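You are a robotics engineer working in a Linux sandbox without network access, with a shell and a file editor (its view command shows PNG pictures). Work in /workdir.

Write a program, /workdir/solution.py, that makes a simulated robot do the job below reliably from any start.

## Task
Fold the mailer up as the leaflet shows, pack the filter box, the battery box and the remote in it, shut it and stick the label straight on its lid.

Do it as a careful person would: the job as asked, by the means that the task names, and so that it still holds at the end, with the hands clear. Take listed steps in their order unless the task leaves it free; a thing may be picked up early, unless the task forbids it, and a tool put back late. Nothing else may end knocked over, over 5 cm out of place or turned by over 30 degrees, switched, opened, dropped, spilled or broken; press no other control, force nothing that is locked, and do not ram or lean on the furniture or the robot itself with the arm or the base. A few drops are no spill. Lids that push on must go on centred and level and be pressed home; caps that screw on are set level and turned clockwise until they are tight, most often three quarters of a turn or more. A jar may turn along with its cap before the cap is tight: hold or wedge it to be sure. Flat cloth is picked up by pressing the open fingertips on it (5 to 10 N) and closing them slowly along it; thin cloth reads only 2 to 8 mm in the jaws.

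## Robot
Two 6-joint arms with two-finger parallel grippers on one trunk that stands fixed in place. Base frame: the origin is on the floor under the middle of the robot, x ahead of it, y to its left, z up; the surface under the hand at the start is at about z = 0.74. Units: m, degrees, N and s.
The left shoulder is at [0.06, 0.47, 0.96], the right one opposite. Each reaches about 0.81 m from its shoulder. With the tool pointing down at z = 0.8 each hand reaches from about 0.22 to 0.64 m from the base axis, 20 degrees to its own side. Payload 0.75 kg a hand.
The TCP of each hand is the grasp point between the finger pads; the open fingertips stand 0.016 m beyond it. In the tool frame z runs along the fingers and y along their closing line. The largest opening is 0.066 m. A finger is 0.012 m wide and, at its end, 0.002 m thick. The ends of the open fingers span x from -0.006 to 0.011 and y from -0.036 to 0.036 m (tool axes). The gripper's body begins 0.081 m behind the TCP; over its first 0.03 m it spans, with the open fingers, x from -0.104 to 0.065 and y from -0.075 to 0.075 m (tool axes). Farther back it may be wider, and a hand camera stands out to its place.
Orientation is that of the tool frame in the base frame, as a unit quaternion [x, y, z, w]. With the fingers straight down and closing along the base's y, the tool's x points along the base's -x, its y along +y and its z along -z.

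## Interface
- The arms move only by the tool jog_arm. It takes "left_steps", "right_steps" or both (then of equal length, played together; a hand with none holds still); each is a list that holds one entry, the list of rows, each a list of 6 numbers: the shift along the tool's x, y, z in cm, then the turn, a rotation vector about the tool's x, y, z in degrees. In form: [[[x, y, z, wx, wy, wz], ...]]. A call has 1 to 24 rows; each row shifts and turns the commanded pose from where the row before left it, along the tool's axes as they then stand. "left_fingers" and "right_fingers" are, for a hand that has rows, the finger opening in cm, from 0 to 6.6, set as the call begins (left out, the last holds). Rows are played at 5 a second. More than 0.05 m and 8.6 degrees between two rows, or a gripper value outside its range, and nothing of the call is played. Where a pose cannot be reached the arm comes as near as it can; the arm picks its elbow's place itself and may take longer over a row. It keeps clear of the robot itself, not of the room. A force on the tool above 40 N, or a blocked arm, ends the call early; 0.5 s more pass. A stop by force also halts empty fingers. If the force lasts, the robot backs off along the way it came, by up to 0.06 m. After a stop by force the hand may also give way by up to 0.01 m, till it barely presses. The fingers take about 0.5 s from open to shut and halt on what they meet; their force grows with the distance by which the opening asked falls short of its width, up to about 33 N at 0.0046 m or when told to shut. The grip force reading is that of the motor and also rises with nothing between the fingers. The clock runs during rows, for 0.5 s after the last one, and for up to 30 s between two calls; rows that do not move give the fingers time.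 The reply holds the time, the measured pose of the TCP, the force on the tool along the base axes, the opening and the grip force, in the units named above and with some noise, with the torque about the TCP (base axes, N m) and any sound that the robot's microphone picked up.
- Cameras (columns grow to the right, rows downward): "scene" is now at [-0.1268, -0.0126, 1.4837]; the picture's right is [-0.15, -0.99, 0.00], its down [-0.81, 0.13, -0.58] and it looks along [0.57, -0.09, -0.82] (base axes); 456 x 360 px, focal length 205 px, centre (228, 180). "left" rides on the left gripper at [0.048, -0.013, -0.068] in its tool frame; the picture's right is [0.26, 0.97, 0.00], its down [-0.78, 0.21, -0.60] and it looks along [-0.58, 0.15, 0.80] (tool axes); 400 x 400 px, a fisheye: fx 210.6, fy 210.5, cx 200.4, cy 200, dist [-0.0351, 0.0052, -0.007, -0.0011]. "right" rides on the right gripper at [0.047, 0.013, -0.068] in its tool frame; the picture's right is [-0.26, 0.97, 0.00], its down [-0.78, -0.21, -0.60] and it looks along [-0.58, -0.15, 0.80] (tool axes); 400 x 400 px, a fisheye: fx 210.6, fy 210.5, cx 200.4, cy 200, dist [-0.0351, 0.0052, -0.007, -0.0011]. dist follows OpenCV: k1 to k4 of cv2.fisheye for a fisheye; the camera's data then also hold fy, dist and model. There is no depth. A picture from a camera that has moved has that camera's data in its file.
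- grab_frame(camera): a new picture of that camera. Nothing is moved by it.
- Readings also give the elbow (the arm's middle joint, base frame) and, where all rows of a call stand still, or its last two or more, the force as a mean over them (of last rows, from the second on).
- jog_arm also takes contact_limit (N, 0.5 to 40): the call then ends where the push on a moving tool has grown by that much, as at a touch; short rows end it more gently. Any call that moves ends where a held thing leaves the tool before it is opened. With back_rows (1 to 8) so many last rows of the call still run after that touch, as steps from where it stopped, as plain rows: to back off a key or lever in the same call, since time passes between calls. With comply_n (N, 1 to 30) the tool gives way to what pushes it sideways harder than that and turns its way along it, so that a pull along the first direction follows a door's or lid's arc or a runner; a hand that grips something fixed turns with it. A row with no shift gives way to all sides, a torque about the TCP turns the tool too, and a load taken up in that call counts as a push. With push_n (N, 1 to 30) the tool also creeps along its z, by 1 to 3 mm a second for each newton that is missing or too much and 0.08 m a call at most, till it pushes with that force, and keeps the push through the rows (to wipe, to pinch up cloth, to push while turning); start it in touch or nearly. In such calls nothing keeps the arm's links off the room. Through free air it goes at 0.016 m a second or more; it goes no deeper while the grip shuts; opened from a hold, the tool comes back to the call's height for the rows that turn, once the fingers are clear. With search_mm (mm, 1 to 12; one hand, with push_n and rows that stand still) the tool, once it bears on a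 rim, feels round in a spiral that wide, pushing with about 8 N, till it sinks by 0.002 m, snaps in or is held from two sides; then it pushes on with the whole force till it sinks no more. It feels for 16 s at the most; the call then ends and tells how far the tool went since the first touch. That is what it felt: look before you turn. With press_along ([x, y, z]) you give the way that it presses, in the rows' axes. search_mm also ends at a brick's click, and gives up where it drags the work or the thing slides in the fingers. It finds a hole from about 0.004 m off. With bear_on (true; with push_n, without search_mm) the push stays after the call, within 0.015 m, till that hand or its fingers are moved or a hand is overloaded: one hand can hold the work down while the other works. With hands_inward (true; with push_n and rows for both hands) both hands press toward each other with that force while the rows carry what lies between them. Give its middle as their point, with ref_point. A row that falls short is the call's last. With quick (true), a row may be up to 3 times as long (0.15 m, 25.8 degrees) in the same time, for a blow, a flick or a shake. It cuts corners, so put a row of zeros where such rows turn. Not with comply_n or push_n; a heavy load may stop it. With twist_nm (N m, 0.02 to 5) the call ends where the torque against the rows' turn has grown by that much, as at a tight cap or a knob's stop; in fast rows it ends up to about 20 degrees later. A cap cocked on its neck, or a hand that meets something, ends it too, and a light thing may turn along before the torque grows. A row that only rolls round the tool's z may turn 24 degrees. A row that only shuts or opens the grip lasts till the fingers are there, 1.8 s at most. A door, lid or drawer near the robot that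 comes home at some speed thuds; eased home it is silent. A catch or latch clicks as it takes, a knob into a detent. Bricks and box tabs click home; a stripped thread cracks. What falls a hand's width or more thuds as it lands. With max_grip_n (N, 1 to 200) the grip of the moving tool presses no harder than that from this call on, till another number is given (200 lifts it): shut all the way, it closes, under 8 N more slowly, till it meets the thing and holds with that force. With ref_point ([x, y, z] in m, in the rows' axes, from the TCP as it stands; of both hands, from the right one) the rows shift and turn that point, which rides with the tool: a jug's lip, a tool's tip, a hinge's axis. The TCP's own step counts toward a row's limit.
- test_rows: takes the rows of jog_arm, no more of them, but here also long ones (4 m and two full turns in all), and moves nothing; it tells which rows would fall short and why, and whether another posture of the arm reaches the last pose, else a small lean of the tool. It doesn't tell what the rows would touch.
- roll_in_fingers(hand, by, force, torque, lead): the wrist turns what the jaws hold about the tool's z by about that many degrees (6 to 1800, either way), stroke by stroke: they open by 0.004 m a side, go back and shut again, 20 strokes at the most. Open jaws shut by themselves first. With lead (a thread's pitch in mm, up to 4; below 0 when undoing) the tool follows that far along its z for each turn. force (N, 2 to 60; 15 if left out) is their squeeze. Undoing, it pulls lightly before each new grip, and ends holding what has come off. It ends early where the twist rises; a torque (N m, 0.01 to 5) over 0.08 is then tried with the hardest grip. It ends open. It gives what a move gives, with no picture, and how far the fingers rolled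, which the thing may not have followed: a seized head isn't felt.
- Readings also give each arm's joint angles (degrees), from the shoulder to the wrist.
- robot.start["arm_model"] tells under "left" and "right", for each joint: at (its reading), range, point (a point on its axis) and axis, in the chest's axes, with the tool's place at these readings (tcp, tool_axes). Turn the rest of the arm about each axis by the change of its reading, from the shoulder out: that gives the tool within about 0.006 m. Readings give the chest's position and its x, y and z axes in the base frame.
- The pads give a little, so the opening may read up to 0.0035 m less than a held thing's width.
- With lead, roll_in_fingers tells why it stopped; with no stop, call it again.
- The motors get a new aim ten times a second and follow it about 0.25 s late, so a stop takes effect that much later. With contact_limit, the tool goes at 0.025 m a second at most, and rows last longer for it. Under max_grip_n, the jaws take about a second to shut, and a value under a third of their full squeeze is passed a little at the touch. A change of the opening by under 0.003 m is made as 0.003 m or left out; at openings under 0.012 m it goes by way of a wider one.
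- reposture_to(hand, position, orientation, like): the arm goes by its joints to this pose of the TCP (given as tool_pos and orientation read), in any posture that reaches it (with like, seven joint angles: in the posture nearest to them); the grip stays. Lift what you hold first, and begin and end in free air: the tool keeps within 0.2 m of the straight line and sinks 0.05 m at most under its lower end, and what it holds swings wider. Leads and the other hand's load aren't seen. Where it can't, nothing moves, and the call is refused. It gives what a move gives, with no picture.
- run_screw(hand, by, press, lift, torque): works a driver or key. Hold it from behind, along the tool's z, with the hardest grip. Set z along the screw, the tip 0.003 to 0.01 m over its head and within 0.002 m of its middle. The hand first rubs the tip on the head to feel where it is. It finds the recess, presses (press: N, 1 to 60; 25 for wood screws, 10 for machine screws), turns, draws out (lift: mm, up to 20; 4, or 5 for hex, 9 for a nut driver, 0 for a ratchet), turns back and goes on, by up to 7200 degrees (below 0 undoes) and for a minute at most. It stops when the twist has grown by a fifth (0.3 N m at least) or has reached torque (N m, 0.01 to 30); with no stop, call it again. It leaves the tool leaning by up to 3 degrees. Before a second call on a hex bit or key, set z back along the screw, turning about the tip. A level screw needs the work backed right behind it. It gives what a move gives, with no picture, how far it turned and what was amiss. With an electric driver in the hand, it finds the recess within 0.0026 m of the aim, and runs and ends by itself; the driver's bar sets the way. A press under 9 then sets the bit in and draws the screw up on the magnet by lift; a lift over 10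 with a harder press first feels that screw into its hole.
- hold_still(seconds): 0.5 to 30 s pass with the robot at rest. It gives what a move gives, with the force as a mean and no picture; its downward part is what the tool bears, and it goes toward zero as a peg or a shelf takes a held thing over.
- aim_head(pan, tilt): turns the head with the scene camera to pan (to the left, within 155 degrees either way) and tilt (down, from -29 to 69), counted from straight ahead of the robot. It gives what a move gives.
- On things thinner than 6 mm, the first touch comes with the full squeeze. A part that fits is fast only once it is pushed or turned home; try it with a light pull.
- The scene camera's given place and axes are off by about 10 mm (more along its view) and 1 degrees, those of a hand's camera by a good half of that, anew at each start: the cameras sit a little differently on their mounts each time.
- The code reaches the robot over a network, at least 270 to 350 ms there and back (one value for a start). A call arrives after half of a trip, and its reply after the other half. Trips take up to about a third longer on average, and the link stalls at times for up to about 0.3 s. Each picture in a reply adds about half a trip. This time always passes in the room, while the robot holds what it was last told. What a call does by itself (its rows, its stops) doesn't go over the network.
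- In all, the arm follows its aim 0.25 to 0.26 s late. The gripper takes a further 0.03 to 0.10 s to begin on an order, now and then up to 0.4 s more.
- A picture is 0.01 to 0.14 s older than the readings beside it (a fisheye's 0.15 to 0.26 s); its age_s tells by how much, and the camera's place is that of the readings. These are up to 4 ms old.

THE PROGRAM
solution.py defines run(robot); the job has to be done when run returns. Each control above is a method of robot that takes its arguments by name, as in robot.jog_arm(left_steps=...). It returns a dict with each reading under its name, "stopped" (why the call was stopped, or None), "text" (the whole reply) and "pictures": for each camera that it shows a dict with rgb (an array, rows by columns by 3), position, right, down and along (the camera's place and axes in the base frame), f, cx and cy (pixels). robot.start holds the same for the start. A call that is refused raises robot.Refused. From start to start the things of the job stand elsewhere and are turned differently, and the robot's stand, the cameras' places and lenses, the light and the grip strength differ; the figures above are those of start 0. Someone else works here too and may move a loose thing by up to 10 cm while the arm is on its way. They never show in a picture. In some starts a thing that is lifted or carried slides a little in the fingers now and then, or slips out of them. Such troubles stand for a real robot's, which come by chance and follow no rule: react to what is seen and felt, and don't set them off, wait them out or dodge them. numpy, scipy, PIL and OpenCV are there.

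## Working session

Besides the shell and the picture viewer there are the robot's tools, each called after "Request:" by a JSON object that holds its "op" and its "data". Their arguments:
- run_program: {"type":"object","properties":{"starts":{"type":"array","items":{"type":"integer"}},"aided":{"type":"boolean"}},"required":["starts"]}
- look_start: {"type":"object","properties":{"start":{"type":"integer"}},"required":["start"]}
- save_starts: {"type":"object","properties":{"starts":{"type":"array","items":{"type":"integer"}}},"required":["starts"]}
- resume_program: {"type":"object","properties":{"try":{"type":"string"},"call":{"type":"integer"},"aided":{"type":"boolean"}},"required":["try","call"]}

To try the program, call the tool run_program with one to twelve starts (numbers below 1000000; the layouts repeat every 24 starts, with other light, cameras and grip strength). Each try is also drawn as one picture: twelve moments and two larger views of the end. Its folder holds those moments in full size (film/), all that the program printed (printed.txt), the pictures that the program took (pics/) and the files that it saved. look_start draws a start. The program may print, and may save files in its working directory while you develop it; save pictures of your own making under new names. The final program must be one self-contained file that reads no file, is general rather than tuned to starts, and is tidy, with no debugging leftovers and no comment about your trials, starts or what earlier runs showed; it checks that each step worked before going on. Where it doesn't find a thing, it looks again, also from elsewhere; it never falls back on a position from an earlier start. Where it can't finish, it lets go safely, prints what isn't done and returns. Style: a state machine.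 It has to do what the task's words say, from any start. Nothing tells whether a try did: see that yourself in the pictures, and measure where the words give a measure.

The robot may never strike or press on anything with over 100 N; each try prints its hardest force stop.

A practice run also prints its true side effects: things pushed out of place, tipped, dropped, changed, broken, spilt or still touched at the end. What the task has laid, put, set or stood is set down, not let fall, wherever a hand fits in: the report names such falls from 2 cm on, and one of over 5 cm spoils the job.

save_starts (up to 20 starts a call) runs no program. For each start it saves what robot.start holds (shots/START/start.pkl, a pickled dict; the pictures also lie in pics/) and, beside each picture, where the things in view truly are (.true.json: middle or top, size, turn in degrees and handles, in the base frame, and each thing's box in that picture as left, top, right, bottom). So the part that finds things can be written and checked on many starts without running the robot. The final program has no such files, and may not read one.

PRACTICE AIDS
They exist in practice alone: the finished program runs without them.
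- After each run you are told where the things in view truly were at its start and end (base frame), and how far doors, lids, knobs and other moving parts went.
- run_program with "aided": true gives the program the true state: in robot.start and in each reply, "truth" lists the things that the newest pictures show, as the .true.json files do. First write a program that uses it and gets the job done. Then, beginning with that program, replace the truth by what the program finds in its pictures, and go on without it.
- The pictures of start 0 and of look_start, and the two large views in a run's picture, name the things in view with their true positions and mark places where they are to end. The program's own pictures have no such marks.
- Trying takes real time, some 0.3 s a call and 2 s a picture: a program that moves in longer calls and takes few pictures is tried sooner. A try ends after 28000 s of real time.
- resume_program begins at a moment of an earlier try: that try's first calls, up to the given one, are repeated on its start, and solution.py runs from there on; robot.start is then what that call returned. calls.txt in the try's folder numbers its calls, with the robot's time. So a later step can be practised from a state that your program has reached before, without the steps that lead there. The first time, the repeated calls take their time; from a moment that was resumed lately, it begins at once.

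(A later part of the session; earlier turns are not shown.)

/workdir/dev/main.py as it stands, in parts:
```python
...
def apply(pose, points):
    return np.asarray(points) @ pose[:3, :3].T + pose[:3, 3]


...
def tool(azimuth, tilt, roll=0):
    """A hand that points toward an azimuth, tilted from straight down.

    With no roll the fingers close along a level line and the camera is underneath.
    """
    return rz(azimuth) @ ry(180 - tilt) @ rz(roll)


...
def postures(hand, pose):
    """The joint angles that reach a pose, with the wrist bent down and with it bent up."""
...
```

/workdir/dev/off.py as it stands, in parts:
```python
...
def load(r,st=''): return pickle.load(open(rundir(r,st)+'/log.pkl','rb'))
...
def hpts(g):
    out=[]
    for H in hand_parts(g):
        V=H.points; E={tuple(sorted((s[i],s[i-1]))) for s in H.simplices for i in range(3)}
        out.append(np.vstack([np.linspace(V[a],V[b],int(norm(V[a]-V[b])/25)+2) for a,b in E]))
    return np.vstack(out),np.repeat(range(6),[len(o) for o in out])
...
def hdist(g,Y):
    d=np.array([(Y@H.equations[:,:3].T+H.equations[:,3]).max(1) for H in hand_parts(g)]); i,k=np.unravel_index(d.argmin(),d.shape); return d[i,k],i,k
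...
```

Request:
{"op": "run_program", "data": {"starts": [0,2,5,7,8,12,13,18], "aided": true}}

```text
start 0: the program ran to its end; ended at 1554 s after 769 calls; force stops 0; side effects: none; picture: runs/066_start0/film.png
truly, at the start (base frame, m): mailer middle [0.353, 0.044, 0.741], turned -59.0 degrees; filter box middle [0.408, 0.331, 0.756], turned -89.0 degrees; mailer inside top [0.357, 0.046, 0.743], turned -59.0 degrees; battery box middle [0.488, 0.332, 0.756], turned -82.0 degrees; remote middle [0.331, 0.33, 0.756], turned -95.0 degrees; label middle [0.371, -0.388, 0.815], turned -54.0 degrees; mailer front wall middle [0.283, 0.002, 0.741], turned to 0.0 degrees (shut 90.0, open 0.0); mailer right front ear middle [0.339, -0.09, 0.741], turned to -0.0 degrees (shut 90.0, open 0.0); mailer right outer wall middle [0.415, -0.059, 0.741], turned to -0.0 degrees (shut 90.0, open 0.0); mailer left front ear middle [0.228, 0.095, 0.741], turned to -0.0 degrees (shut 90.0, open 0.0); mailer left back ear middle [0.368, 0.179, 0.741], turned to 0.0 degrees (shut 90.0, open 0.0); mailer right wall top middle [0.433, -0.088, 0.741], turned to -0.0 degrees (shut 90.0, open 0.0); mailer left wall top middle [0.274, 0.177, 0.741], turned to -0.0 degrees (shut 90.0, open 0.0); mailer left lid wing middle [0.443, 0.215, 0.741], turned to 0.0 degrees (shut 90.0, open 0.0); mailer left inner wall middle [0.256, 0.206, 0.741], turned to -0.0 degrees (shut 90.0, open 0.0); mailer left outer wall middle [0.292, 0.147, 0.741], turned to -0.0 degrees (shut 90.0, open 0.0)
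truly, at the end (base frame, m): label middle [0.371, -0.388, 0.815], turned -54.0 degrees; mailer right wall top middle [0.378, -0.077, 0.805], turned to 81.0 degrees (shut 90.0, open 0.0); mailer left wall top middle [0.34, 0.089, 0.805], turned to 87.5 degrees (shut 90.0, open 0.0); label feeder middle [0.41, -0.36, 0.777], turned -54.0 degrees; mailer right lid wing middle [0.373, -0.064, 0.789], turned to 103.1 degrees (shut 90.0, open 0.0); mailer right outer wall middle [0.379, -0.08, 0.773], turned to 89.6 degrees (shut 90.0, open 0.0); order board middle [0.404, 0.331, 0.744], turned -89.0 degrees; mailer left lid wing middle [0.34, 0.077, 0.789], turned to 100.9 degrees (shut 90.0, open 0.0); mailer left outer wall middle [0.339, 0.093, 0.773], turned to 89.6 degrees (shut 90.0, open 0.0); mailer lid middle [0.36, 0.007, 0.812], turned to 80.9 degrees (shut 90.0, open 0.0); mailer back wall middle [0.408, 0.018, 0.773], turned to 91.0 degrees (shut 90.0, open 0.0); mailer tuck flap middle [0.312, -0.005, 0.79], turned to 97.6 degrees (shut 90.0, open 0.0); mailer front wall middle [0.308, -0.005, 0.773], turned to 89.2 degrees (shut 90.0, open 0.0); mailer leaflet middle [0.794, -0.074, 0.873], turned -90.0 degrees
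truly, parts that move: mailer front wall turns from 90 (shut) to 0 (open) degrees: 0 at the start, 0 to 143 on the way, 89.2 at the end; mailer right front ear turns from 90 (shut) to 0 (open) degrees: -0 at the start, -18 to 172 on the way, 89.7 at the end; mailer right outer wall turns from 90 (shut) to 0 (open) degrees: -0 at the start, -0 to 90.4 on the way, 89.6 at the end; mailer left front ear turns from 90 (shut) to 0 (open) degrees: -0 at the start, -34.4 to 172 on the way, 89.4 at the end; mailer left back ear turns from 90 (shut) to 0 (open) degrees: 0 at the start, -24.2 to 172 on the way, 89.7 at the end; mailer right wall top turns from 90 (shut) to 0 (open) degrees: -0 at the start, -0 to 98.1 on the way, 81 at the end; mailer left wall top turns from 90 (shut) to 0 (open) degrees: -0 at the start, -0 to 88 on the way, 87.5 at the end; mailer left lid wing turns from 90 (shut) to 0 (open) degrees: 0 at the start, 0 to 172 on the way, 100.9 at the end

start 2: the program ran to its end; ended at 295 s after 117 calls; force stops 1, the hardest at 40 N; side effects: none; picture: runs/066_start2/film.png
truly, at the start (base frame, m): mailer middle [0.347, 0.01, 0.741], turned -69.0 degrees; filter box middle [0.444, 0.343, 0.756], turned 108.0 degrees; mailer inside top [0.351, 0.011, 0.743], turned -69.0 degrees; battery box middle [0.368, 0.319, 0.756], turned 115.0 degrees; remote middle [0.518, 0.367, 0.756], turned 102.0 degrees; label middle [0.389, -0.322, 0.815], turned -76.0 degrees; order board middle [0.449, 0.345, 0.744], turned 108.0 degrees; mailer left lid wing middle [0.465, 0.162, 0.741], turned to 0.0 degrees (shut 90.0, open 0.0); mailer left back ear middle [0.385, 0.139, 0.741], turned to 0.0 degrees (shut 90.0, open 0.0); mailer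 front wall middle [0.27, -0.02, 0.741], turned to 0.0 degrees (shut 90.0, open 0.0); mailer left inner wall middle [0.28, 0.186, 0.741], turned to -0.0 degrees (shut 90.0, open 0.0); mailer left front ear middle [0.233, 0.081, 0.741], turned to -0.0 degrees (shut 90.0, open 0.0); mailer left wall top middle [0.292, 0.154, 0.741], turned to -0.0 degrees (shut 90.0, open 0.0); mailer right front ear middle [0.309, -0.12, 0.741], turned to -0.0 degrees (shut 90.0, open 0.0); mailer left outer wall middle [0.304, 0.122, 0.741], turned to -0.0 degrees (shut 90.0, open 0.0); mailer right outer wall middle [0.39, -0.102, 0.741], turned to -0.0 degrees (shut 90.0, open 0.0)
truly, at the end (base frame, m): mailer middle [0.39, -0.031, 0.742], turned -80.0 degrees; filter box middle [0.444, 0.343, 0.756], turned 108.0 degrees; mailer inside top [0.394, -0.031, 0.743], turned -80.0 degrees; battery box middle [0.368, 0.319, 0.756], turned 115.0 degrees; remote middle [0.518, 0.367, 0.756], turned 102.0 degrees; label middle [0.389, -0.322, 0.815], turned -76.0 degrees; label feeder middle [0.436, -0.311, 0.777], turned -76.0 degrees; mailer right inner wall middle [0.421, -0.218, 0.742], turned to 0.1 degrees (shut 90.0, open 0.0); mailer right wall top middle [0.416, -0.184, 0.742], turned to 0.1 degrees (shut 90.0, open 0.0); mailer right front ear middle [0.336, -0.149, 0.763], turned to 1.1 degrees (shut 90.0, open 0.0); mailer right outer wall middle [0.41, -0.15, 0.742], turned to -0.0 degrees (shut 90.0, open 0.0); mailer left inner wall middle [0.358, 0.155, 0.742], turned to 0.3 degrees (shut 90.0, open 0.0); mailer left wall top middle [0.364, 0.121, 0.742], turned to 0.3 degrees (shut 90.0, open 0.0); mailer right back ear middle [0.488, -0.124, 0.742], turned to -0.0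 degrees (shut 90.0, open 0.0); order board middle [0.449, 0.345, 0.744], turned 108.0 degrees; mailer left back ear middle [0.452, 0.088, 0.742], turned to 0.8 degrees (shut 90.0, open 0.0)
truly, parts that move: mailer left lid wing turns from 90 (shut) to 0 (open) degrees: 0 at the start, 0 to 0.9 on the way, 0.9 at the end; mailer left back ear turns from 90 (shut) to 0 (open) degrees: 0 at the start, 0 to 0.8 on the way, 0.8 at the end; mailer front wall turns from 90 (shut) to 0 (open) degrees: 0 at the start, 0 to 80 on the way, 53.4 at the end; mailer left inner wall turns from 90 (shut) to 0 (open) degrees: -0 at the start, -0 to 0.3 on the way, 0.3 at the end; mailer left front ear turns from 90 (shut) to 0 (open) degrees: -0 at the start, -0 to 0.6 on the way, 0.6 at the end; mailer left wall top turns from 90 (shut) to 0 (open) degrees: -0 at the start, -0 to 0.3 on the way, 0.3 at the end; mailer right front ear turns from 90 (shut) to 0 (open) degrees: -0 at the start, -0.1 to 1.3 on the way, 1.1 at the end; mailer left outer wall turns from 90 (shut) to 0 (open) degrees: -0 at the start, -0.1 to 0.1 on the way, -0.1 at the end

start 5: the program ran to its end; ended at 1407 s after 691 calls; force stops 0; side effects: none; picture: runs/066_start5/film.png
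truly, at the start (base frame, m): mailer middle [0.349, -0.001, 0.742], turned -90.0 degrees; filter box middle [0.467, 0.324, 0.756], turned -74.0 degrees; mailer inside top [0.353, -0.001, 0.743], turned -90.0 degrees; battery box middle [0.544, 0.345, 0.757], turned -68.0 degrees; remote middle [0.393, 0.303, 0.757], turned -81.0 degrees; label middle [0.306, -0.354, 0.815], turned -90.0 degrees; mailer right outer wall middle [0.348, -0.121, 0.742], turned to -0.0 degrees (shut 90.0, open 0.0); mailer back wall middle [0.432, -0.001, 0.741], turned to 0.0 degrees (shut 90.0, open 0.0); mailer right back ear middle [0.43, -0.109, 0.741], turned to 0.0 degrees (shut 90.0, open 0.0); mailer front wall middle [0.266, 0.0, 0.742], turned to -0.0 degrees (shut 90.0, open 0.0); mailer right front ear middle [0.267, -0.108, 0.742], turned to -0.0 degrees (shut 90.0, open 0.0); mailer right wall top middle [0.348, -0.156, 0.742], turned to -0.0 degrees (shut 90.0, open 0.0); mailer right inner wall middle [0.348, -0.19, 0.742], turned to -0.0 degrees (shut 90.0, open 0.0); mailer left inner wall middle [0.349, 0.188, 0.741], turned to -0.0 degrees (shut 90.0, open 0.0); mailer left wall top middle [0.349, 0.154, 0.742], turned to -0.0 degrees (shut 90.0, open 0.0); mailer lid middle [0.513, -0.002, 0.741], turned to -0.0 degrees (shut 90.0, open 0.0)
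truly, at the end (base frame, m): label middle [0.306, -0.354, 0.815], turned -90.0 degrees; mailer right wall top middle [0.423, -0.067, 0.805], turned to 79.9 degrees (shut 90.0, open 0.0); mailer left wall top middle [0.337, 0.08, 0.805], turned to 84.5 degrees (shut 90.0, open 0.0); mailer right lid wing middle [0.415, -0.057, 0.789], turned to 103.0 degrees (shut 90.0, open 0.0); label feeder middle [0.354, -0.354, 0.777], turned -90.0 degrees; mailer right outer wall middle [0.425, -0.07, 0.773], turned to 89.6 degrees (shut 90.0, open 0.0); order board middle [0.47, 0.325, 0.744], turned -75.0 degrees; mailer left lid wing middle [0.339, 0.071, 0.789], turned to 91.0 degrees (shut 90.0, open 0.0); mailer left outer wall middle [0.335, 0.083, 0.773], turned to 89.6 degrees (shut 90.0, open 0.0); mailer tuck flap middle [0.338, -0.018, 0.791], turned to 97.7 degrees (shut 90.0, open 0.0); mailer lid middle [0.381, 0.007, 0.812], turned to 80.6 degrees (shut 90.0, open 0.0); mailer back wall middle [0.424, 0.032, 0.773], turned to 91.1 degrees (shut 90.0, open 0.0); mailer front wall middle [0.335, -0.02, 0.773], turned to 89.2 degrees (shut 90.0, open 0.0); mailer leaflet middle [0.779, 0.034, 0.873], turned -98.0 degrees
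truly, parts that move: mailer right outer wall turns from 90 (shut) to 0 (open) degrees: -0 at the start, -0 to 90.4 on the way, 89.6 at the end; mailer back wall turns from 90 (shut) to 0 (open) degrees: 0 at the start, 0 to 140.2 on the way, 91.1 at the end; mailer right back ear turns from 90 (shut) to 0 (open) degrees: 0 at the start, -1.3 to 172 on the way, 89.5 at the end; mailer front wall turns from 90 (shut) to 0 (open) degrees: -0 at the start, -0 to 141.7 on the way, 89.2 at the end; mailer right front ear turns from 90 (shut) to 0 (open) degrees: -0 at the start, -14 to 172 on the way, 89.5 at the end; mailer right wall top turns from 90 (shut) to 0 (open) degrees: -0 at the start, -0 to 98.4 on the way, 79.9 at the end; mailer right inner wall turns from 90 (shut) to 0 (open) degrees: -0 at the start, -0.1 to 109.6 on the way, 99.3 at the end; mailer left inner wall turns from 90 (shut) to 0 (open) degrees: -0 at the start, -0.1 to 109.5 on the way, 94.8 at the end

start 7: the program ran to its end; ended at 1450 s after 729 calls; force stops 1, the hardest at 40 N; side effects: none; picture: runs/066_start7/film.png
truly, at the start (base frame, m): mailer middle [0.32, -0.005, 0.741], turned -62.0 degrees; filter box middle [0.412, 0.323, 0.756], turned -81.0 degrees; mailer inside top [0.324, -0.003, 0.743], turned -62.0 degrees; battery box middle [0.491, 0.335, 0.756], turned -74.0 degrees; remote middle [0.336, 0.311, 0.756], turned -87.0 degrees; label middle [0.373, -0.392, 0.815], turned -91.0 degrees; mailer right outer wall middle [0.376, -0.111, 0.741], turned to -0.0 degrees (shut 90.0, open 0.0); mailer back wall middle [0.394, 0.034, 0.741], turned to -0.0 degrees (shut 90.0, open 0.0); mailer front wall middle [0.247, -0.043, 0.741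], turned to 0.0 degrees (shut 90.0, open 0.0); mailer right back ear middle [0.443, -0.062, 0.741], turned to 0.0 degrees (shut 90.0, open 0.0); mailer right front ear middle [0.298, -0.138, 0.741], turned to -0.0 degrees (shut 90.0, open 0.0); mailer right wall top middle [0.393, -0.142, 0.741], turned to -0.0 degrees (shut 90.0, open 0.0); mailer left lid wing middle [0.419, 0.161, 0.741], turned to 0.0 degrees (shut 90.0, open 0.0); mailer left back ear middle [0.342, 0.129, 0.741], turned to 0.0 degrees (shut 90.0, open 0.0); mailer right inner wall middle [0.408, -0.172, 0.741], turned to -0.0 degrees (shut 90.0, open 0.0); mailer left outer wall middle [0.264, 0.102, 0.741], turned to -0.0 degrees (shut 90.0, open 0.0)
truly, at the end (base frame, m): label middle [0.373, -0.392, 0.815], turned -91.0 degrees; mailer right wall top middle [0.407, -0.091, 0.805], turned to 80.6 degrees (shut 90.0, open 0.0); mailer left wall top middle [0.354, 0.071, 0.804], turned to 90.5 degrees (shut 90.0, open 0.0); mailer right lid wing middle [0.401, -0.078, 0.788], turned to 103.1 degrees (shut 90.0, open 0.0); mailer right outer wall middle [0.408, -0.094, 0.773], turned to 89.6 degrees (shut 90.0, open 0.0); mailer left lid wing middle [0.356, 0.061, 0.788], turned to 96.5 degrees (shut 90.0, open 0.0); label feeder middle [0.421, -0.392, 0.777], turned -91.0 degrees; order board middle [0.407, 0.324, 0.744], turned -82.0 degrees; mailer left outer wall middle [0.353, 0.075, 0.773], turned to 89.6 degrees (shut 90.0, open 0.0); mailer lid middle [0.381, -0.009, 0.81], turned to 82.2 degrees (shut 90.0, open 0.0); mailer back wall middle [0.429, 0.006, 0.773], turned to 91.1 degrees (shut 90.0, open 0.0); mailer tuck flap middle [0.334, -0.025, 0.788], turned to 96.6 degrees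 (shut 90.0, open 0.0); mailer front wall middle [0.331, -0.026, 0.773], turned to 89.2 degrees (shut 90.0, open 0.0); mailer leaflet middle [0.771, -0.109, 0.873], turned -84.0 degrees
truly, parts that move: mailer right outer wall turns from 90 (shut) to 0 (open) degrees: -0 at the start, -0 to 90.4 on the way, 89.6 at the end; mailer back wall turns from 90 (shut) to 0 (open) degrees: -0 at the start, -0 to 138.8 on the way, 91.1 at the end; mailer front wall turns from 90 (shut) to 0 (open) degrees: 0 at the start, 0 to 142.2 on the way, 89.2 at the end; mailer right back ear turns from 90 (shut) to 0 (open) degrees: 0 at the start, -1.3 to 172 on the way, 89.7 at the end; mailer right front ear turns from 90 (shut) to 0 (open) degrees: -0 at the start, -15 to 172 on the way, 89.7 at the end; mailer right wall top turns from 90 (shut) to 0 (open) degrees: -0 at the start, -0.3 to 98.1 on the way, 80.6 at the end; mailer left lid wing turns from 90 (shut) to 0 (open) degrees: 0 at the start, 0 to 172 on the way, 96.5 at the end; mailer left back ear turns from 90 (shut) to 0 (open) degrees: 0 at the start, -24.1 to 172 on the way, 89.8 at the end

start 8: the program ran to its end; ended at 857 s after 412 calls; force stops 2, the hardest at 49 N; side effects: none; picture: runs/066_start8/film.png
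truly, at the start (base frame, m): mailer middle [0.35, -0.162, 0.741], turned -64.0 degrees; filter box middle [0.411, 0.181, 0.756], turned -105.0 degrees; mailer inside top [0.354, -0.161, 0.743], turned -64.0 degrees; battery box middle [0.488, 0.16, 0.756], turned -98.0 degrees; remote middle [0.337, 0.202, 0.756], turned -111.0 degrees; label middle [0.322, -0.478, 0.815], turned -81.0 degrees; order board middle [0.406, 0.183, 0.744], turned -105.0 degrees; mailer right outer wall middle [0.403, -0.27, 0.741], turned to -0.0 degrees (shut 90.0, open 0.0); mailer front wall middle [0.276, -0.199, 0.741], turned to 0.0 degrees (shut 90.0, open 0.0); mailer right front ear middle [0.324, -0.295, 0.741], turned to -0.0 degrees (shut 90.0, open 0.0); mailer back wall middle [0.425, -0.126, 0.741], turned to -0.0 degrees (shut 90.0, open 0.0); mailer right back ear middle [0.471, -0.223, 0.741], turned to 0.0 degrees (shut 90.0, open 0.0); mailer right wall top middle [0.418, -0.302, 0.741], turned to -0.0 degrees (shut 90.0, open 0.0); mailer left lid wing middle [0.454, 0.0, 0.741], turned to 0.0 degrees (shut 90.0, open 0.0); mailer left back ear middle [0.376, -0.03, 0.741], turned to 0.0 degrees (shut 90.0, open 0.0); mailer right inner wall middle [0.433, -0.332, 0.741], turned to -0.0 degrees (shut 90.0, open 0.0)
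truly, at the end (base frame, m): mailer middle [0.366, -0.03, 0.741], turned -89.0 degrees; filter box middle [0.411, 0.181, 0.756], turned -105.0 degrees; mailer inside top [0.37, -0.03, 0.743], turned -89.0 degrees; battery box middle [0.488, 0.16, 0.756], turned -98.0 degrees; remote middle [0.337, 0.202, 0.756], turned -111.0 degrees; label middle [0.322, -0.478, 0.815], turned -81.0 degrees; mailer right lid wing middle [0.418, -0.129, 0.854], turned to 1.1 degrees (shut 90.0, open 0.0); mailer left lid wing middle [0.415, 0.071, 0.854], turned to 0.2 degrees (shut 90.0, open 0.0); mailer right inner wall middle [0.368, -0.141, 0.823], turned to 1.9 degrees (shut 90.0, open 0.0); mailer right wall top middle [0.368, -0.157, 0.793], turned to 65.9 degrees (shut 90.0, open 0.0); order board middle [0.406, 0.183, 0.744], turned -105.0 degrees; mailer left wall top middle [0.364, 0.055, 0.805], turned to 79.5 degrees (shut 90.0, open 0.0); mailer right outer wall middle [0.368, -0.139, 0.766], turned to 50.4 degrees (shut 90.0, open 0.0); mailer left outer wall middle [0.364, 0.058, 0.773], turned to 89.7 degrees (shut 90.0, open 0.0); mailer right back ear middle [0.396, -0.11, 0.772], turned to 101.6 degrees (shut 90.0, open 0.0); mailer left inner wall middle [0.364, 0.051, 0.775], turned to 99.8 degrees (shut 90.0, open 0.0)
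truly, parts that move: mailer right outer wall turns from 90 (shut) to 0 (open) degrees: -0 at the start, -0 to 90.8 on the way, 50.4 at the end; mailer front wall turns from 90 (shut) to 0 (open) degrees: 0 at the start, 0 to 143.2 on the way, 90.6 at the end; mailer right front ear turns from 90 (shut) to 0 (open) degrees: -0 at the start, -18.4 to 172 on the way, 101.4 at the end; mailer back wall turns from 90 (shut) to 0 (open) degrees: -0 at the start, -0 to 135.4 on the way, 89.8 at the end; mailer right back ear turns from 90 (shut) to 0 (open) degrees: 0 at the start, -1.4 to 172 on the way, 101.6 at the end; mailer right wall top turns from 90 (shut) to 0 (open) degrees: -0 at the start, -0 to 116 on the way, 65.9 at the end; mailer left lid wing turns from 90 (shut) to 0 (open) degrees: 0 at the start, 0 to 0.2 on the way, 0.2 at the end; mailer left back ear turns from 90 (shut) to 0 (open) degrees: 0 at the start, -34.7 to 172 on the way, 89.8 at the end

start 12: the program ran to its end; ended at 1037 s after 488 calls; force stops 1, the hardest at 40 N; side effects: none; picture: runs/066_start12/film.png
truly, at the start (base frame, m): mailer middle [0.272, -0.048, 0.741], turned -97.0 degrees; filter box middle [0.378, 0.32, 0.756], turned 69.0 degrees; mailer inside top [0.276, -0.048, 0.743], turned -97.0 degrees; battery box middle [0.303, 0.348, 0.756], turned 76.0 degrees; remote middle [0.449, 0.292, 0.756], turned 63.0 degrees; label middle [0.323, -0.321, 0.815], turned -75.0 degrees; mailer back wall middle [0.354, -0.058, 0.741], turned to -0.0 degrees (shut 90.0, open 0.0); mailer right back ear middle [0.338, -0.165, 0.741], turned to 0.0 degrees (shut 90.0, open 0.0); order board middle [0.382, 0.318, 0.744], turned 69.0 degrees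; mailer left inner wall middle [0.296, 0.14, 0.741], turned to -0.0 degrees (shut 90.0, open 0.0); mailer lid middle [0.435, -0.069, 0.741], turned to -0.0 degrees (shut 90.0, open 0.0); mailer right lid wing middle [0.422, -0.168, 0.741], turned to 0.0 degrees (shut 90.0, open 0.0); mailer right outer wall middle [0.256, -0.167, 0.741], turned to -0.0 degrees (shut 90.0, open 0.0); mailer left wall top middle [0.292, 0.106, 0.741], turned to -0.0 degrees (shut 90.0, open 0.0); mailer right wall top middle [0.251, -0.201, 0.741], turned to -0.0 degrees (shut 90.0, open 0.0); mailer left back ear middle [0.366, 0.048, 0.741], turned to 0.0 degrees (shut 90.0, open 0.0)
truly, at the end (base frame, m): mailer middle [0.398, 0.055, 0.741], turned -92.0 degrees; filter box middle [0.378, 0.32, 0.756], turned 69.0 degrees; mailer inside top [0.402, 0.055, 0.743], turned -92.0 degrees; battery box middle [0.303, 0.348, 0.756], turned 76.0 degrees; remote middle [0.449, 0.292, 0.756], turned 63.0 degrees; label middle [0.323, -0.321, 0.815], turned -75.0 degrees; mailer left lid wing middle [0.452, 0.153, 0.854], turned to 0.1 degrees (shut 90.0, open 0.0); mailer right lid wing middle [0.444, -0.047, 0.854], turned to 1.1 degrees (shut 90.0, open 0.0); mailer left wall top middle [0.401, 0.14, 0.805], turned to 90.2 degrees (shut 90.0, open 0.0); mailer right wall top middle [0.395, -0.03, 0.805], turned to 85.5 degrees (shut 90.0, open 0.0); order board middle [0.382, 0.318, 0.744], turned 69.0 degrees; label feeder middle [0.37, -0.309, 0.777], turned -75.0 degrees; mailer left outer wall middle [0.402, 0.144, 0.773], turned to 89.6 degrees (shut 90.0, open 0.0); mailer right outer wall middle [0.395, -0.033, 0.773], turned to 89.6 degrees (shut 90.0, open 0.0); mailer left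 inner wall middle [0.401, 0.137, 0.774], turned to 89.2 degrees (shut 90.0, open 0.0); mailer right inner wall middle [0.395, -0.026, 0.774], turned to 93.8 degrees (shut 90.0, open 0.0)
truly, parts that move: mailer back wall turns from 90 (shut) to 0 (open) degrees: -0 at the start, -0 to 139.6 on the way, 90.5 at the end; mailer right back ear turns from 90 (shut) to 0 (open) degrees: 0 at the start, -1.3 to 172 on the way, 89.7 at the end; mailer left inner wall turns from 90 (shut) to 0 (open) degrees: -0 at the start, -0 to 102.9 on the way, 89.2 at the end; mailer lid turns from 90 (shut) to 0 (open) degrees: -0 at the start, -1.3 to 2.3 on the way, 0.3 at the end; mailer right lid wing turns from 90 (shut) to 0 (open) degrees: 0 at the start, 0 to 1.2 on the way, 1.1 at the end; mailer right outer wall turns from 90 (shut) to 0 (open) degrees: -0 at the start, -0 to 90.4 on the way, 89.6 at the end; mailer left wall top turns from 90 (shut) to 0 (open) degrees: -0 at the start, -0 to 92.9 on the way, 90.2 at the end; mailer right wall top turns from 90 (shut) to 0 (open) degrees: -0 at the start, -0 to 98 on the way, 85.5 at the end

start 13: the program ran to its end; ended at 233 s after 96 calls; force stops 0; side effects: none; picture: runs/066_start13/film.png
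truly, at the start (base frame, m): mailer middle [0.351, -0.056, 0.741], turned -53.0 degrees; filter box middle [0.434, 0.244, 0.756], turned 97.0 degrees; mailer inside top [0.354, -0.054, 0.743], turned -53.0 degrees; battery box middle [0.355, 0.234, 0.756], turned 104.0 degrees; remote middle [0.511, 0.253, 0.756], turned 91.0 degrees; label middle [0.34, -0.462, 0.815], turned -106.0 degrees; order board middle [0.439, 0.244, 0.744], turned 97.0 degrees; mailer left lid wing middle [0.422, 0.122, 0.741], turned to 0.0 degrees (shut 90.0, open 0.0); mailer left back ear middle [0.351, 0.078, 0.741], turned to 0.0 degrees (shut 90.0, open 0.0); mailer left inner wall middle [0.237, 0.095, 0.741], turned to -0.0 degrees (shut 90.0, open 0.0); mailer left wall top middle [0.258, 0.067, 0.741], turned to -0.0 degrees (shut 90.0, open 0.0); mailer left outer wall middle [0.279, 0.04, 0.741], turned to -0.0 degrees (shut 90.0, open 0.0); mailer lid middle [0.482, 0.042, 0.741], turned to -0.0 degrees (shut 90.0, open 0.0); mailer tuck flap middle [0.544, 0.089, 0.741], turned to -0.0 degrees (shut 90.0, open 0.0); mailer back wall middle [0.417, -0.007, 0.741], turned to -0.0 degrees (shut 90.0, open 0.0); mailer front wall middle [0.284, -0.106, 0.741], turned to 0.0 degrees (shut 90.0, open 0.0)
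truly, at the end (base frame, m): mailer middle [0.37, -0.054, 0.742], turned -70.0 degrees; filter box middle [0.45, 0.25, 0.756], turned 100.0 degrees; mailer inside top [0.374, -0.053, 0.743], turned -70.0 degrees; battery box middle [0.372, 0.237, 0.756], turned 107.0 degrees; remote middle [0.526, 0.263, 0.756], turned 94.0 degrees; label middle [0.34, -0.462, 0.815], turned -106.0 degrees; mailer right inner wall middle [0.435, -0.232, 0.742], turned to -0.0 degrees (shut 90.0, open 0.0); mailer right wall top middle [0.423, -0.2, 0.742], turned to 0.1 degrees (shut 90.0, open 0.0); order board middle [0.457, 0.252, 0.744], turned 100.0 degrees; mailer left back ear middle [0.41, 0.074, 0.742], turned to 0.0 degrees (shut 90.0, open 0.0); mailer left inner wall middle [0.306, 0.123, 0.742], turned to 0.2 degrees (shut 90.0, open 0.0); mailer right outer wall middle [0.411, -0.167, 0.742], turned to -0.0 degrees (shut 90.0, open 0.0); mailer left lid wing middle [0.491, 0.096, 0.742], turned to 0.0 degrees (shut 90.0, open 0.0); mailer left wall top middle [0.318, 0.091, 0.742], turned to 0.2 degrees (shut 90.0, open 0.0); mailer right front ear middle [0.33, -0.183, 0.742], turned to 0.0 degrees (shut 90.0, open 0.0); mailer left outer wall middle [0.33, 0.058, 0.742], turned to 0.0 degrees (shut 90.0, open 0.0)
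truly, parts that move: mailer left lid wing turns from 90 (shut) to 0 (open) degrees: 0 at the start, 0 to 0 on the way, 0 at the end; mailer left back ear turns from 90 (shut) to 0 (open) degrees: 0 at the start, 0 to 0 on the way, 0 at the end; mailer left inner wall turns from 90 (shut) to 0 (open) degrees: -0 at the start, -0 to 0.2 on the way, 0.2 at the end; mailer left wall top turns from 90 (shut) to 0 (open) degrees: -0 at the start, -0 to 0.2 on the way, 0.2 at the end; mailer left outer wall turns from 90 (shut) to 0 (open) degrees: -0 at the start, -0 to -0 on the way, 0 at the end; mailer lid turns from 90 (shut) to 0 (open) degrees: -0 at the start, -0 to -0 on the way, 0 at the end; mailer tuck flap turns from 90 (shut) to 0 (open) degrees: -0 at the start, -0 to -0 on the way, -0 at the end; mailer back wall turns from 90 (shut) to 0 (open) degrees: -0 at the start, -0 to -0 on the way, -0 at the end

start 18: the program ran to its end; ended at 1018 s after 486 calls; force stops 1, the hardest at 40 N; side effects: none; picture: runs/066_start18/film.png
truly, at the start (base frame, m): mailer middle [0.354, -0.057, 0.741], turned -74.0 degrees; filter box middle [0.398, 0.3, 0.756], turned 48.0 degrees; mailer inside top [0.357, -0.056, 0.743], turned -74.0 degrees; battery box middle [0.339, 0.354, 0.756], turned 55.0 degrees; remote middle [0.455, 0.248, 0.756], turned 42.0 degrees; label middle [0.317, -0.408, 0.815], turned -83.0 degrees; mailer right front ear middle [0.305, -0.183, 0.741], turned to -0.0 degrees (shut 90.0, open 0.0); mailer right outer wall middle [0.387, -0.172, 0.741], turned to -0.0 degrees (shut 90.0, open 0.0); mailer front wall middle [0.274, -0.08, 0.741], turned to 0.0 degrees (shut 90.0, open 0.0); mailer right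 wall top middle [0.396, -0.206, 0.741], turned to -0.0 degrees (shut 90.0, open 0.0); mailer right back ear middle [0.462, -0.138, 0.741], turned to 0.0 degrees (shut 90.0, open 0.0); mailer right inner wall middle [0.406, -0.238, 0.741], turned to -0.0 degrees (shut 90.0, open 0.0); mailer back wall middle [0.433, -0.034, 0.741], turned to -0.0 degrees (shut 90.0, open 0.0); order board middle [0.402, 0.297, 0.744], turned 48.0 degrees; mailer left front ear middle [0.245, 0.024, 0.741], turned to -0.0 degrees (shut 90.0, open 0.0); mailer left inner wall middle [0.301, 0.125, 0.741], turned to -0.0 degrees (shut 90.0, open 0.0)
truly, at the end (base frame, m): mailer middle [0.402, 0.055, 0.741], turned -92.0 degrees; filter box middle [0.398, 0.3, 0.756], turned 48.0 degrees; mailer inside top [0.406, 0.055, 0.743], turned -92.0 degrees; battery box middle [0.339, 0.354, 0.756], turned 55.0 degrees; remote middle [0.455, 0.248, 0.756], turned 42.0 degrees; label middle [0.317, -0.408, 0.815], turned -83.0 degrees; mailer right lid wing middle [0.448, -0.047, 0.854], turned to 1.2 degrees (shut 90.0, open 0.0); mailer left lid wing middle [0.457, 0.153, 0.854], turned to 0.0 degrees (shut 90.0, open 0.0); order board middle [0.402, 0.297, 0.744], turned 48.0 degrees; mailer right wall top middle [0.399, -0.03, 0.805], turned to 83.9 degrees (shut 90.0, open 0.0); mailer left wall top middle [0.406, 0.14, 0.805], turned to 87.5 degrees (shut 90.0, open 0.0); mailer right outer wall middle [0.399, -0.034, 0.773], turned to 89.6 degrees (shut 90.0, open 0.0); mailer left outer wall middle [0.406, 0.143, 0.773], turned to 89.6 degrees (shut 90.0, open 0.0); mailer right inner wall middle [0.399, -0.027, 0.775], turned to 95.4 degrees (shut 90.0, open 0.0); mailer left inner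 wall middle [0.406, 0.136, 0.774], turned to 91.8 degrees (shut 90.0, open 0.0); mailer tuck flap middle [0.452, 0.053, 0.932], turned to -0.0 degrees (shut 90.0, open 0.0)
truly, parts that move: mailer right front ear turns from 90 (shut) to 0 (open) degrees: -0 at the start, -22.4 to 172 on the way, 89.9 at the end; mailer right outer wall turns from 90 (shut) to 0 (open) degrees: -0 at the start, -0 to 90.4 on the way, 89.6 at the end; mailer front wall turns from 90 (shut) to 0 (open) degrees: 0 at the start, 0 to 144.6 on the way, 89.7 at the end; mailer right wall top turns from 90 (shut) to 0 (open) degrees: -0 at the start, -0 to 98.2 on the way, 83.9 at the end; mailer right back ear turns from 90 (shut) to 0 (open) degrees: 0 at the start, -1.2 to 172 on the way, 89.8 at the end; mailer right inner wall turns from 90 (shut) to 0 (open) degrees: -0 at the start, -0 to 110.7 on the way, 95.4 at the end; mailer back wall turns from 90 (shut) to 0 (open) degrees: -0 at the start, -0 to 139.3 on the way, 90.4 at the end; mailer left front ear turns from 90 (shut) to 0 (open) degrees: -0 at the start, -34.1 to 172 on the way, 89.4 at the end
```

```bash
cd /workdir; cat viz/fittest.txt; for s in 0 2 5 7 8 12 13 18; do echo "## $s"; grep -E "^(Trying|Standing|EXC|   !)" runs/066_start$s/out.txt | cut -c1-150; done; sed -n '/shut the lid/,$p' runs/066_start0/out.txt | cut -c1-200 | head -24
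```

```text
base 0 [(104, [11, 0, -1])]
base 5 []
base 8 []
base 18 []
base rms [1.3  0.9  0.38] angles [1.23 0.55 0.79 0.4 ]
w120 0 [(104, [11, 0, -1])]
w120 5 []
w120 8 []
w120 18 []
w120 rms [1.3  0.89 0.38] angles [1.22 0.56 0.79 0.4 ]
w250 0 []
w250 5 []
w250 8 []
w250 18 []
w250 rms [0.94 0.87 0.39] angles [1.17 0.51 0.79 0.4 ]
far60 0 [(104, [11, 0, -1])]
far60 5 []
far60 8 []
far60 18 []
far60 rms [1.3  0.9  0.38] angles [1.22 0.55 0.79 0.4 ]
## 0
Trying to find the blank: the right fingers were not made out.
Trying to lift the front wall: the fingers missed the front edge.
   ! roll_side stopped in row 2 (left hand): the held thing left the tool; the commanded pose is now the measured one
   ! roll_side heard: click
   ! roll_side/fingers heard: click
   ! shut_lid stopped in row 1 (right hand): the held thing left the tool; the commanded pose is now the measured one
Trying to shut the lid: the lid panel did not stay folded.
Trying to shut the lid: the lid panel did not stay folded.
## 2
   ! lift_front_wall stopped in row 16 (left hand): the force on the tool passed its limit at 40 N (the readings are from after the stop); the command
Trying to lift the front wall: an arm was stopped: stopped in row 16 (left hand): the force on the tool passed its limit at 40 N (the readings are fro
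Trying to lift the front wall: the fingers missed the front edge.
## 5
   ! roll_side heard: click
   ! roll_side heard: click
Trying to shut the lid: the lid panel did not stay folded.
Trying to shut the lid: the lid panel did not stay folded.
## 7
   ! lift_front_wall stopped in row 14 (left hand): the force on the tool passed its limit at 40 N (the readings are from after the stop); the command
Trying to lift the front wall: an arm was stopped: stopped in row 14 (left hand): the force on the tool passed its limit at 40 N (the readings are fro
   ! roll_side/fingers heard: click
   ! roll_side heard: click
   ! shut_lid stopped in row 1 (right hand): the held thing left the tool; the commanded pose is now the measured one
Trying to shut the lid: the lid panel did not stay folded.
Trying to shut the lid: the lid panel did not stay folded.
## 8
   ! roll_side heard: click
   ! roll_side stopped in row 2 (right hand): the force on the tool passed its limit at 45 N (the readings are from after the stop); the commanded pos
Trying to roll the right wall in: an arm was stopped: stopped in row 2 (right hand): the force on the tool passed its limit at 45 N (the readings are 
   ! roll_side stopped in row 2 (right hand): the force on the tool passed its limit at 49 N (the readings are from after the stop); the commanded pos
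Trying to roll the right wall in: an arm was stopped: stopped in row 2 (right hand): the force on the tool passed its limit at 49 N (the readings are 
## 12
   ! roll_side heard: click
   ! roll_side heard: click
   ! roll_side/fingers stopped in row 4 (right hand): the force on the tool passed its limit at 40 N (the readings are from after the stop); the comma
Trying to roll the right wall in: an arm was stopped: stopped in row 4 (right hand): the force on the tool passed its limit at 40 N (the readings are 
Trying to roll the right wall in: the right wall did not click home.
## 13
Trying to square the blank: the blank did not follow the fingers.
Trying to square the blank: the blank did not follow the fingers.
## 18
   ! roll_side/fingers stopped in row 2 (left hand): the held thing left the tool; the commanded pose is now the measured one
   ! roll_side heard: click
   ! roll_side heard: click
   ! roll_side/fingers stopped in row 4 (right hand): the force on the tool passed its limit at 40 N (the readings are from after the stop); the comma
Trying to roll the right wall in: an arm was stopped: stopped in row 4 (right hand): the force on the tool passed its limit at 40 N (the readings are 
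Trying to roll the right wall in: the right wall did not click home.
== shut the lid call 629 t1349
224 shut_lid/press/approach (366,1,14) a99 e(5,0,-1)
226  .shut_l:1593 l[17 87 65] d[1.5 1.9 0.4] g0.0 r[ -25 -215 193] d[0.8 1. 4.6] g65.4 box(5,0,-1,t0)
229 shut_lid/approach (366,2,15) a99 e(5,1,-0)
231  .shut_l:1596 l[17 87 65] d[1.4 2.4 0.3] g0.0 r[ 29 -1 149] d[0. 0.1 4.5] g35.4 lid=6 tuck=115 box(5,1,-0,t0)
233  .shut_l:1596 l[17 87 65] d[1.7 2.6 0.1] g0.0 r[ 14 -1 142] d[0.9 0.3 5.1] g35.7 back=91 lid=11 box(5,1,-0,t0)
235  .shut_l:1596 l[17 87 65] d[1.7 2.6 0.1] g0.0 r[ 2 -1 135] d[2. 0.5 7.9] g36.3 lid=21 box(5,1,-0,t0)
237  .shut_l:1596 l[17 87 65] d[ 1.7 2.6 -0. ] g0.0 r[ -8 0 123] d[2.2 1. 8.8] g36.3 lid=31 box(5,1,-0,t0)
239  .shut_l:1596 l[17 87 65] d[ 1.7 2.7 -0. ] g0.0 r[-18 0 108] d[0. 0.9 7.8] g36.6 lid=44 box(5,-0,-0,t0)
241  .shut_l:1596 l[17 87 65] d[ 1.7 2.7 -0. ] g0.0 r[-26 1 89] d[-2.2 1.5 3.6] g36.6 lid=60 box(5,-0,-0,t0)
243  .shut_l:1596 l[17 87 65] d[ 1.7 2.7 -0. ] g0.0 r[-35 0 77] d[0.9 1.4 1.8] g36.3 lid=72 tuck=104 box(5,-0,-0,t0)
   ! shut_lid stopped in row 1 (right hand): the held thing left the tool; the commanded pose is now the measured one
245  .shut_l:1596 l[17 85 65] d[1.9 1.2 0.1] g0.0 r[-35 1 77] d[-0. 0.2 0.3] g35.7 box(5,1,-0,t0)
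247  .shut_l:1596 l[17 85 65] d[2. 1. 0.1] g0.0 r[-46 -1 69] d[5.2 1. 3.7] g36.0 lid=84 tuck=96 box(5,1,-0,t0)
249  .shut_l:1596 l[17 85 65] d[2.1 0.8 0.1] g0.0 r[-52 -1 64] d[3.6 0.7 2.9] g35.7 front=89 lid=89 tuck=91 box(5,1,-0,t0)
251  .shut_l:1598 l[17 85 65] d[2.1 0.7 0.1] g0.0 r[-55 -2 60] d[ 0.8 -0.6 -1.3] g36.0 lid=92 tuck=88 box(5,1,-0,t0)
   gaps 0.0 36.3 d [2 1 0] [ 1 -1 -1]
253  .shut_l:1600 l[17 85 65] d[2.2 0.6 0.3] g0.0 r[-56 0 109] d[-0.3 0.4 -1.5] g35.4 box(5,1,-0,t0)
256 shut_lid/confirm (366,1,14) a97 e(5,-0,-1) lid=80 tuck=99[95] lw=101[95] rw=103[95]
Trying to shut the lid: the lid panel did not stay folded.
259  (366,0,14) a97 e(5,-1,-1)
== shut the lid call 702 t1457
262 shut_lid/press/approach (366,1,14) a97 e(5,0,-1)
264  .shut_l:1593 l[13 85 65] d[-1.8 -0.1 -0.1] g0.0 r[ -23 -218 187] d[ 2. -1.1 -1.2] g65.4 lt=84 li=95 box(5,0,-1,t0)
```

```bash
cd /workdir
tail -4 runs/048_start2/printed.txt | cut -c1-250; for s in 0 2 7 13; do echo "## $s"; sed -n '1,/fold the front wall/p' runs/066_start$s/out.txt | cut -c1-130; done
```

```text
## 0
== find the blank call 2 t2
Trying to find the blank: the right fingers were not made out.
== find the blank call 46 t109
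== square the blank call 82 t190
38 square_blank (358,44,31) a98 e(5,0,-0)
41 square_blank (397,-12,5) a98 e(5,-0,-0)
== lift the front wall call 102 t247
44 lift_front_wall/approach (397,-13,5) a98 e(5,-1,-0)
47 lift_front_wall/approach (396,-12,5) a97 e(4,-0,-0)
   right gap 54.3
Trying to lift the front wall: the fingers missed the front edge.
50  (419,-7,7) a98 e(4,0,-0)
== lift the front wall call 129 t318
53 lift_front_wall/approach (419,-8,7) a98 e(4,-1,-0)
56 lift_front_wall/approach (418,-7,7) a96 e(3,0,0)
   right gap 58.2
59 lift_front_wall/confirm (424,-5,8) a96 e(4,-0,-0) front=17
== fold the front wall call 156 t385
## 2
== find the blank call 2 t2
== square the blank call 40 t94
20 square_blank (353,10,21) a98 e(6,-0,-0)
23 square_blank (396,-18,3) a98 e(5,0,-0)
== lift the front wall call 59 t148
26 lift_front_wall/approach (396,-18,3) a98 e(5,-0,-0)
29 lift_front_wall/approach (395,-17,3) a96 e(4,1,-0)
   right gap 57.7
   ! lift_front_wall stopped in row 16 (left hand): the force on the tool passed its limit at 40 N (the readings are from after th
Trying to lift the front wall: an arm was stopped: stopped in row 16 (left hand): the force on the tool passed its limit at 40 N (
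32  (399,-9,2) a96 e(6,0,0) front=19[0]
== lift the front wall call 90 t224
35 lift_front_wall/approach (398,-9,2) a96 e(5,0,0)
38 lift_front_wall/approach (397,-8,2) a93 e(4,1,0)
   right gap 46.7
Trying to lift the front wall: the fingers missed the front edge.
41  (395,-31,9) a94 e(5,0,-1) front=53[0]
== end call 117 t293
## 7
== find the blank call 2 t2
== square the blank call 40 t97
20 square_blank (325,0,29) a99 e(5,5,1)
23 square_blank (394,-19,4) a99 e(6,6,0)
== lift the front wall call 60 t154
26 lift_front_wall/approach (393,-20,5) a99 e(5,5,1)
29 lift_front_wall/approach (393,-20,4) a98 e(5,5,0)
   right gap 59.5
   ! lift_front_wall stopped in row 14 (left hand): the force on the tool passed its limit at 40 N (the readings are from after th
Trying to lift the front wall: an arm was stopped: stopped in row 14 (left hand): the force on the tool passed its limit at 40 N (
32  (393,-12,3) a99 e(6,6,1) front=19[0]
== lift the front wall call 91 t230
35 lift_front_wall/approach (392,-12,3) a99 e(5,6,1)
38 lift_front_wall/approach (391,-12,4) a98 e(4,6,2)
   right gap 55.6
41 lift_front_wall/confirm (392,-11,3) a98 e(6,7,1) front=35
== fold the front wall call 118 t297
## 13
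== find the blank call 2 t2
== square the blank call 40 t98
20 square_blank (347,-57,37) a98 e(-4,-1,-0)
23 square_blank (376,-53,8) a76 e(8,1,-15)
23 square_blank (365,-55,23) a97 e(-3,-1,0)
Trying to square the blank: the blank did not follow the fingers.
26  (365,-55,23) a97 e(-3,-1,0)
== square the blank call 68 t168
29 square_blank (364,-55,23) a97 e(-4,-1,0)
32 square_blank (368,-55,20) a97 e(-2,-1,-0)
Trying to square the blank: the blank did not follow the fingers.
35  (367,-55,20) a97 e(-3,-1,-0)
== end call 96 t231
```

```bash
cd /workdir && for s in 8 12 18; do echo "## $s"; sed -n '/raise the right wall/,$p' runs/066_start$s/out.txt | cut -c1-130 | head -13; done; grep -h "gaps" runs/066_start5/out.txt; dev/py <<'E'
for st in (0,5,7,8,12,18):
    L=load(66,st)
    for i,p in enumerate(L):
        if p['tag']=='roll_side/approach/take' and p['cam']=='right' or (p['tag'].startswith('roll_side/approach') and p['cam']=='right'): print(st,i,*[(p['state'][h+'_wrist_force'],p['state'][h+'_joint angles']) for h in (RIGHT,)])
E
```

```text
## 8
== raise the right wall call 330 t696
125 raise_side/approach (368,-33,-0) a99 e(-0,-3,-1)
   gaps 1.9 0.0 d [-2  0 -1] [-1  1  3]
128 raise_side/confirm (368,-33,-0) a99 e(0,-3,-1) ro=60[45] rt=62[48] ri=2[9]
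== roll the right wall in call 347 t729
131 roll_side/approach (369,-31,-1) a99 e(1,-2,-2) tilt1 rt=53[44]
   ! roll_side stopped in row 2 (right hand): the force on the tool passed its limit at 45 N (the readings are from after the stop
Trying to roll the right wall in: an arm was stopped: stopped in row 2 (right hand): the force on the tool passed its limit at 45 
134  (375,-28,1) a96 e(-0,-4,-1) ro=46 rt=66[42] ri=2[49]
== roll the right wall in call 372 t780
137 roll_side/hold/approach (375,-27,1) a96 e(0,-3,-1) ri=2[35]
   left gap 1.9
140 roll_side/hold (375,-26,1) a95 e(-0,-3,-1)
## 12
== raise the right wall call 333 t725
125 raise_side/approach (367,73,1) a99 e(-8,4,-0)
   gaps 1.9 0.0 d [-1  3 -3] [0 2 0]
128 raise_side/confirm (364,71,0) a99 e(-7,4,0) tilt1 ro=48 rt=62[50] ri=3[6]
== roll the right wall in call 350 t759
131 roll_side/slide (366,49,0) a99 e(-8,4,0)
134 roll_side/approach (366,49,-0) a99 e(-8,4,-0) rfe=101[90] rt=54[48]
   right gap 8.5
   right gap 8.7
   ! roll_side heard: click
   ! roll_side/fingers stopped in row 4 (right hand): the force on the tool passed its limit at 40 N (the readings are from after 
Trying to roll the right wall in: an arm was stopped: stopped in row 4 (right hand): the force on the tool passed its limit at 40 
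137  (369,52,1) a99 e(-8,4,0) rfe=90 rbe=90 ro=90 rt=81[75] ri=98[105]
## 18
== raise the right wall call 336 t716
125 raise_side/approach (365,49,0) a99 e(-9,1,-1)
   gaps 1.9 0.0 d [-1  1 -2] [1 2 0]
128 raise_side/confirm (364,47,1) a99 e(-9,1,-0) ro=61[48] rt=62[53] ri=3[8]
== roll the right wall in call 353 t750
131 roll_side/approach (368,49,-1) a99 e(-6,4,-1) tilt1 rfe=100[87] rt=54[43] ri=2[15]
   right gap 8.3
   right gap 8.3
   ! roll_side heard: click
   ! roll_side/fingers stopped in row 4 (right hand): the force on the tool passed its limit at 40 N (the readings are from after 
Trying to roll the right wall in: an arm was stopped: stopped in row 4 (right hand): the force on the tool passed its limit at 40 
134  (372,49,1) a99 e(-8,-0,-0) rfe=90 rbe=90 ro=90 rt=80[75] ri=99[105]
== roll the right wall in call 387 t818
   gaps 0.0 65.9 d [ 2  3 -1] [-4  4  5]
   gaps 1.9 65.9 d [ 1 -1  4] [ 3 -1 -2]
   gaps 3.7 1.9 d [-1  1 -3] [ 2 -1 -3]
   gaps 4.8 1.9 d [ 2  2 -1] [ 2  0 -3]
   gaps 0.0 1.9 d [ 1 -1  1] [ 1 -2 -3]
   gaps 1.9 3.3 d [ 2  1 -2] [ 2 -3 -1]
   gaps 1.9 4.4 d [ 3  1 -2] [ 3 -3 -2]
   gaps 1.9 0.0 d [ 1  1 -2] [2 0 2]
   gaps 2.2 21.1 d [-4 -2 -2] [-2 -1  1]
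   gaps 1.9 5.6 d [ 0  1 -2] [-2 -1 -3]
   gaps 4.8 5.2 d [-2  3 -3] [ 0 -1 -3]
   gaps 0.0 37.0 d [-1  1  0] [10  2 10]
   gaps 0.0 36.6 d [-1  3  0] [ 0  0 -1]
0 125 ([-2.7, -2.0, 4.5], [32.0, 38.9, 0.0, 102.7, 108.2, 59.0, -144.8])
0 161 ([-6.9, -12.4, -2.2], [56.9, 18.0, 0.0, 95.8, -13.7, 59.1, -117.2])
5 98 ([-3.9, -2.9, 7.4], [31.8, 37.8, 0.0, 104.2, 112.1, 57.5, -142.9])
5 134 ([-6.3, -11.9, -1.1], [56.9, 17.6, 0.0, 96.1, -11.0, 57.2, -114.4])
7 107 ([-4.8, -4.1, 6.5], [30.1, 38.7, 0.0, 103.0, 109.9, 62.1, -143.7])
7 143 ([-8.1, -13.1, -2.7], [55.3, 18.3, 0.0, 95.7, -12.4, 61.9, -116.2])
8 101 ([-3.9, -2.2, 5.1], [28.4, 36.2, 0.0, 107.9, 101.7, 60.2, -142.4])
8 131 ([-8.2, -10.3, 0.7], [51.7, 7.8, 0.0, 110.2, -16.9, 50.8, -118.9])
8 146 ([-7.4, -11.0, 0.2], [51.9, 7.8, 0.0, 111.1, -17.2, 50.0, -118.2])
12 98 ([-5.6, -3.7, 5.8], [32.1, 38.8, 0.0, 103.3, 106.1, 56.4, -145.3])
12 134 ([-8.1, -13.8, -1.3], [57.2, 18.5, 0.0, 95.4, -16.5, 56.7, -117.0])
12 146 ([-8.6, -13.8, -2.7], [56.5, 19.2, 0.0, 94.4, -16.2, 56.2, -119.0])
18 98 ([-4.9, -3.1, 5.1], [34.3, 38.6, 0.0, 103.6, 102.5, 54.8, -142.0])
18 131 ([-7.8, -14.2, -1.8], [59.1, 18.7, 0.0, 95.4, -20.6, 55.1, -115.0])
18 143 ([-7.2, -14.5, -2.5], [59.0, 19.4, 0.0, 93.7, -20.6, 56.6, -113.8])
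```

```bash
cd /workdir && grep -i "lid" runs/048_start2/*.txt | tail -4 | cut -c1-250; sed -n 70,82p runs/066_start2/calls.txt; dev/py <<'E'
y=-72
presser = at(-20, y + 135, 2.5) @ tool(-90, 45, -90)
def pivoted(angle, z=HALF_CARD): return at(-48, y, z) @ tool(0, 3 - angle, 90) @ at(y=-OPEN / 2)
for a,z in ((0,1.5),(20,1.5),(40,1.5),(48,1.5),(48,20),(35,33),(23,46),(10,60)):
    A=pivoted(a,z); d,i,k=hdist(66,apply(inv(A)@presser,hpts(0)[0])); print(a,z,round(hh(A,66,presser,0)),PN[i],PN[hpts(0)[1][k]], postures(RIGHT,at(395,-18,741.5)@rz(3)@A)[0].round())
E
ls runs/066_start2/film
```

```text
70 175.2 s grab_frame
71 175.6 s grab_frame
72 177.9 s jog_arm
73 181.0 s jog_arm
74 183.6 s jog_arm
75 187.2 s jog_arm
76 189.6 s jog_arm
77 193.9 s jog_arm
78 197.8 s jog_arm
79 198.8 s reposture_to
80 199.8 s reposture_to
81 201.8 s jog_arm
82 204.7 s jog_arm
0 1.5 63 cam f- [ 56.  37.  96.  -3.  45. 146.]
20 1.5 63 cam f- [ 49.  44.  81.  13.  67. 130.]
40 1.5 66 cam f- [ 44.  56.  62.  23.  91. 125.]
48 1.5 62 cam f- [ 42.  63.  51.  27. 102. 126.]
48 20 62 cam f- [ 42.  61.  52.  27. 103. 127.]
35 33 61 cam f- [ 45.  49.  67.  21.  88. 127.]
23 46 67 cam rail [ 48.  41.  78.  15.  76. 130.]
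10 60 78 cam rail [ 53.  33.  88.   6.  63. 137.]
00_0s.png
01_16s.png
02_37s.png
03_61s.png
04_89s.png
05_117s.png
06_148s.png
07_158s.png
08_198s.png
09_224s.png
10_266s.png
11_295s.png
```

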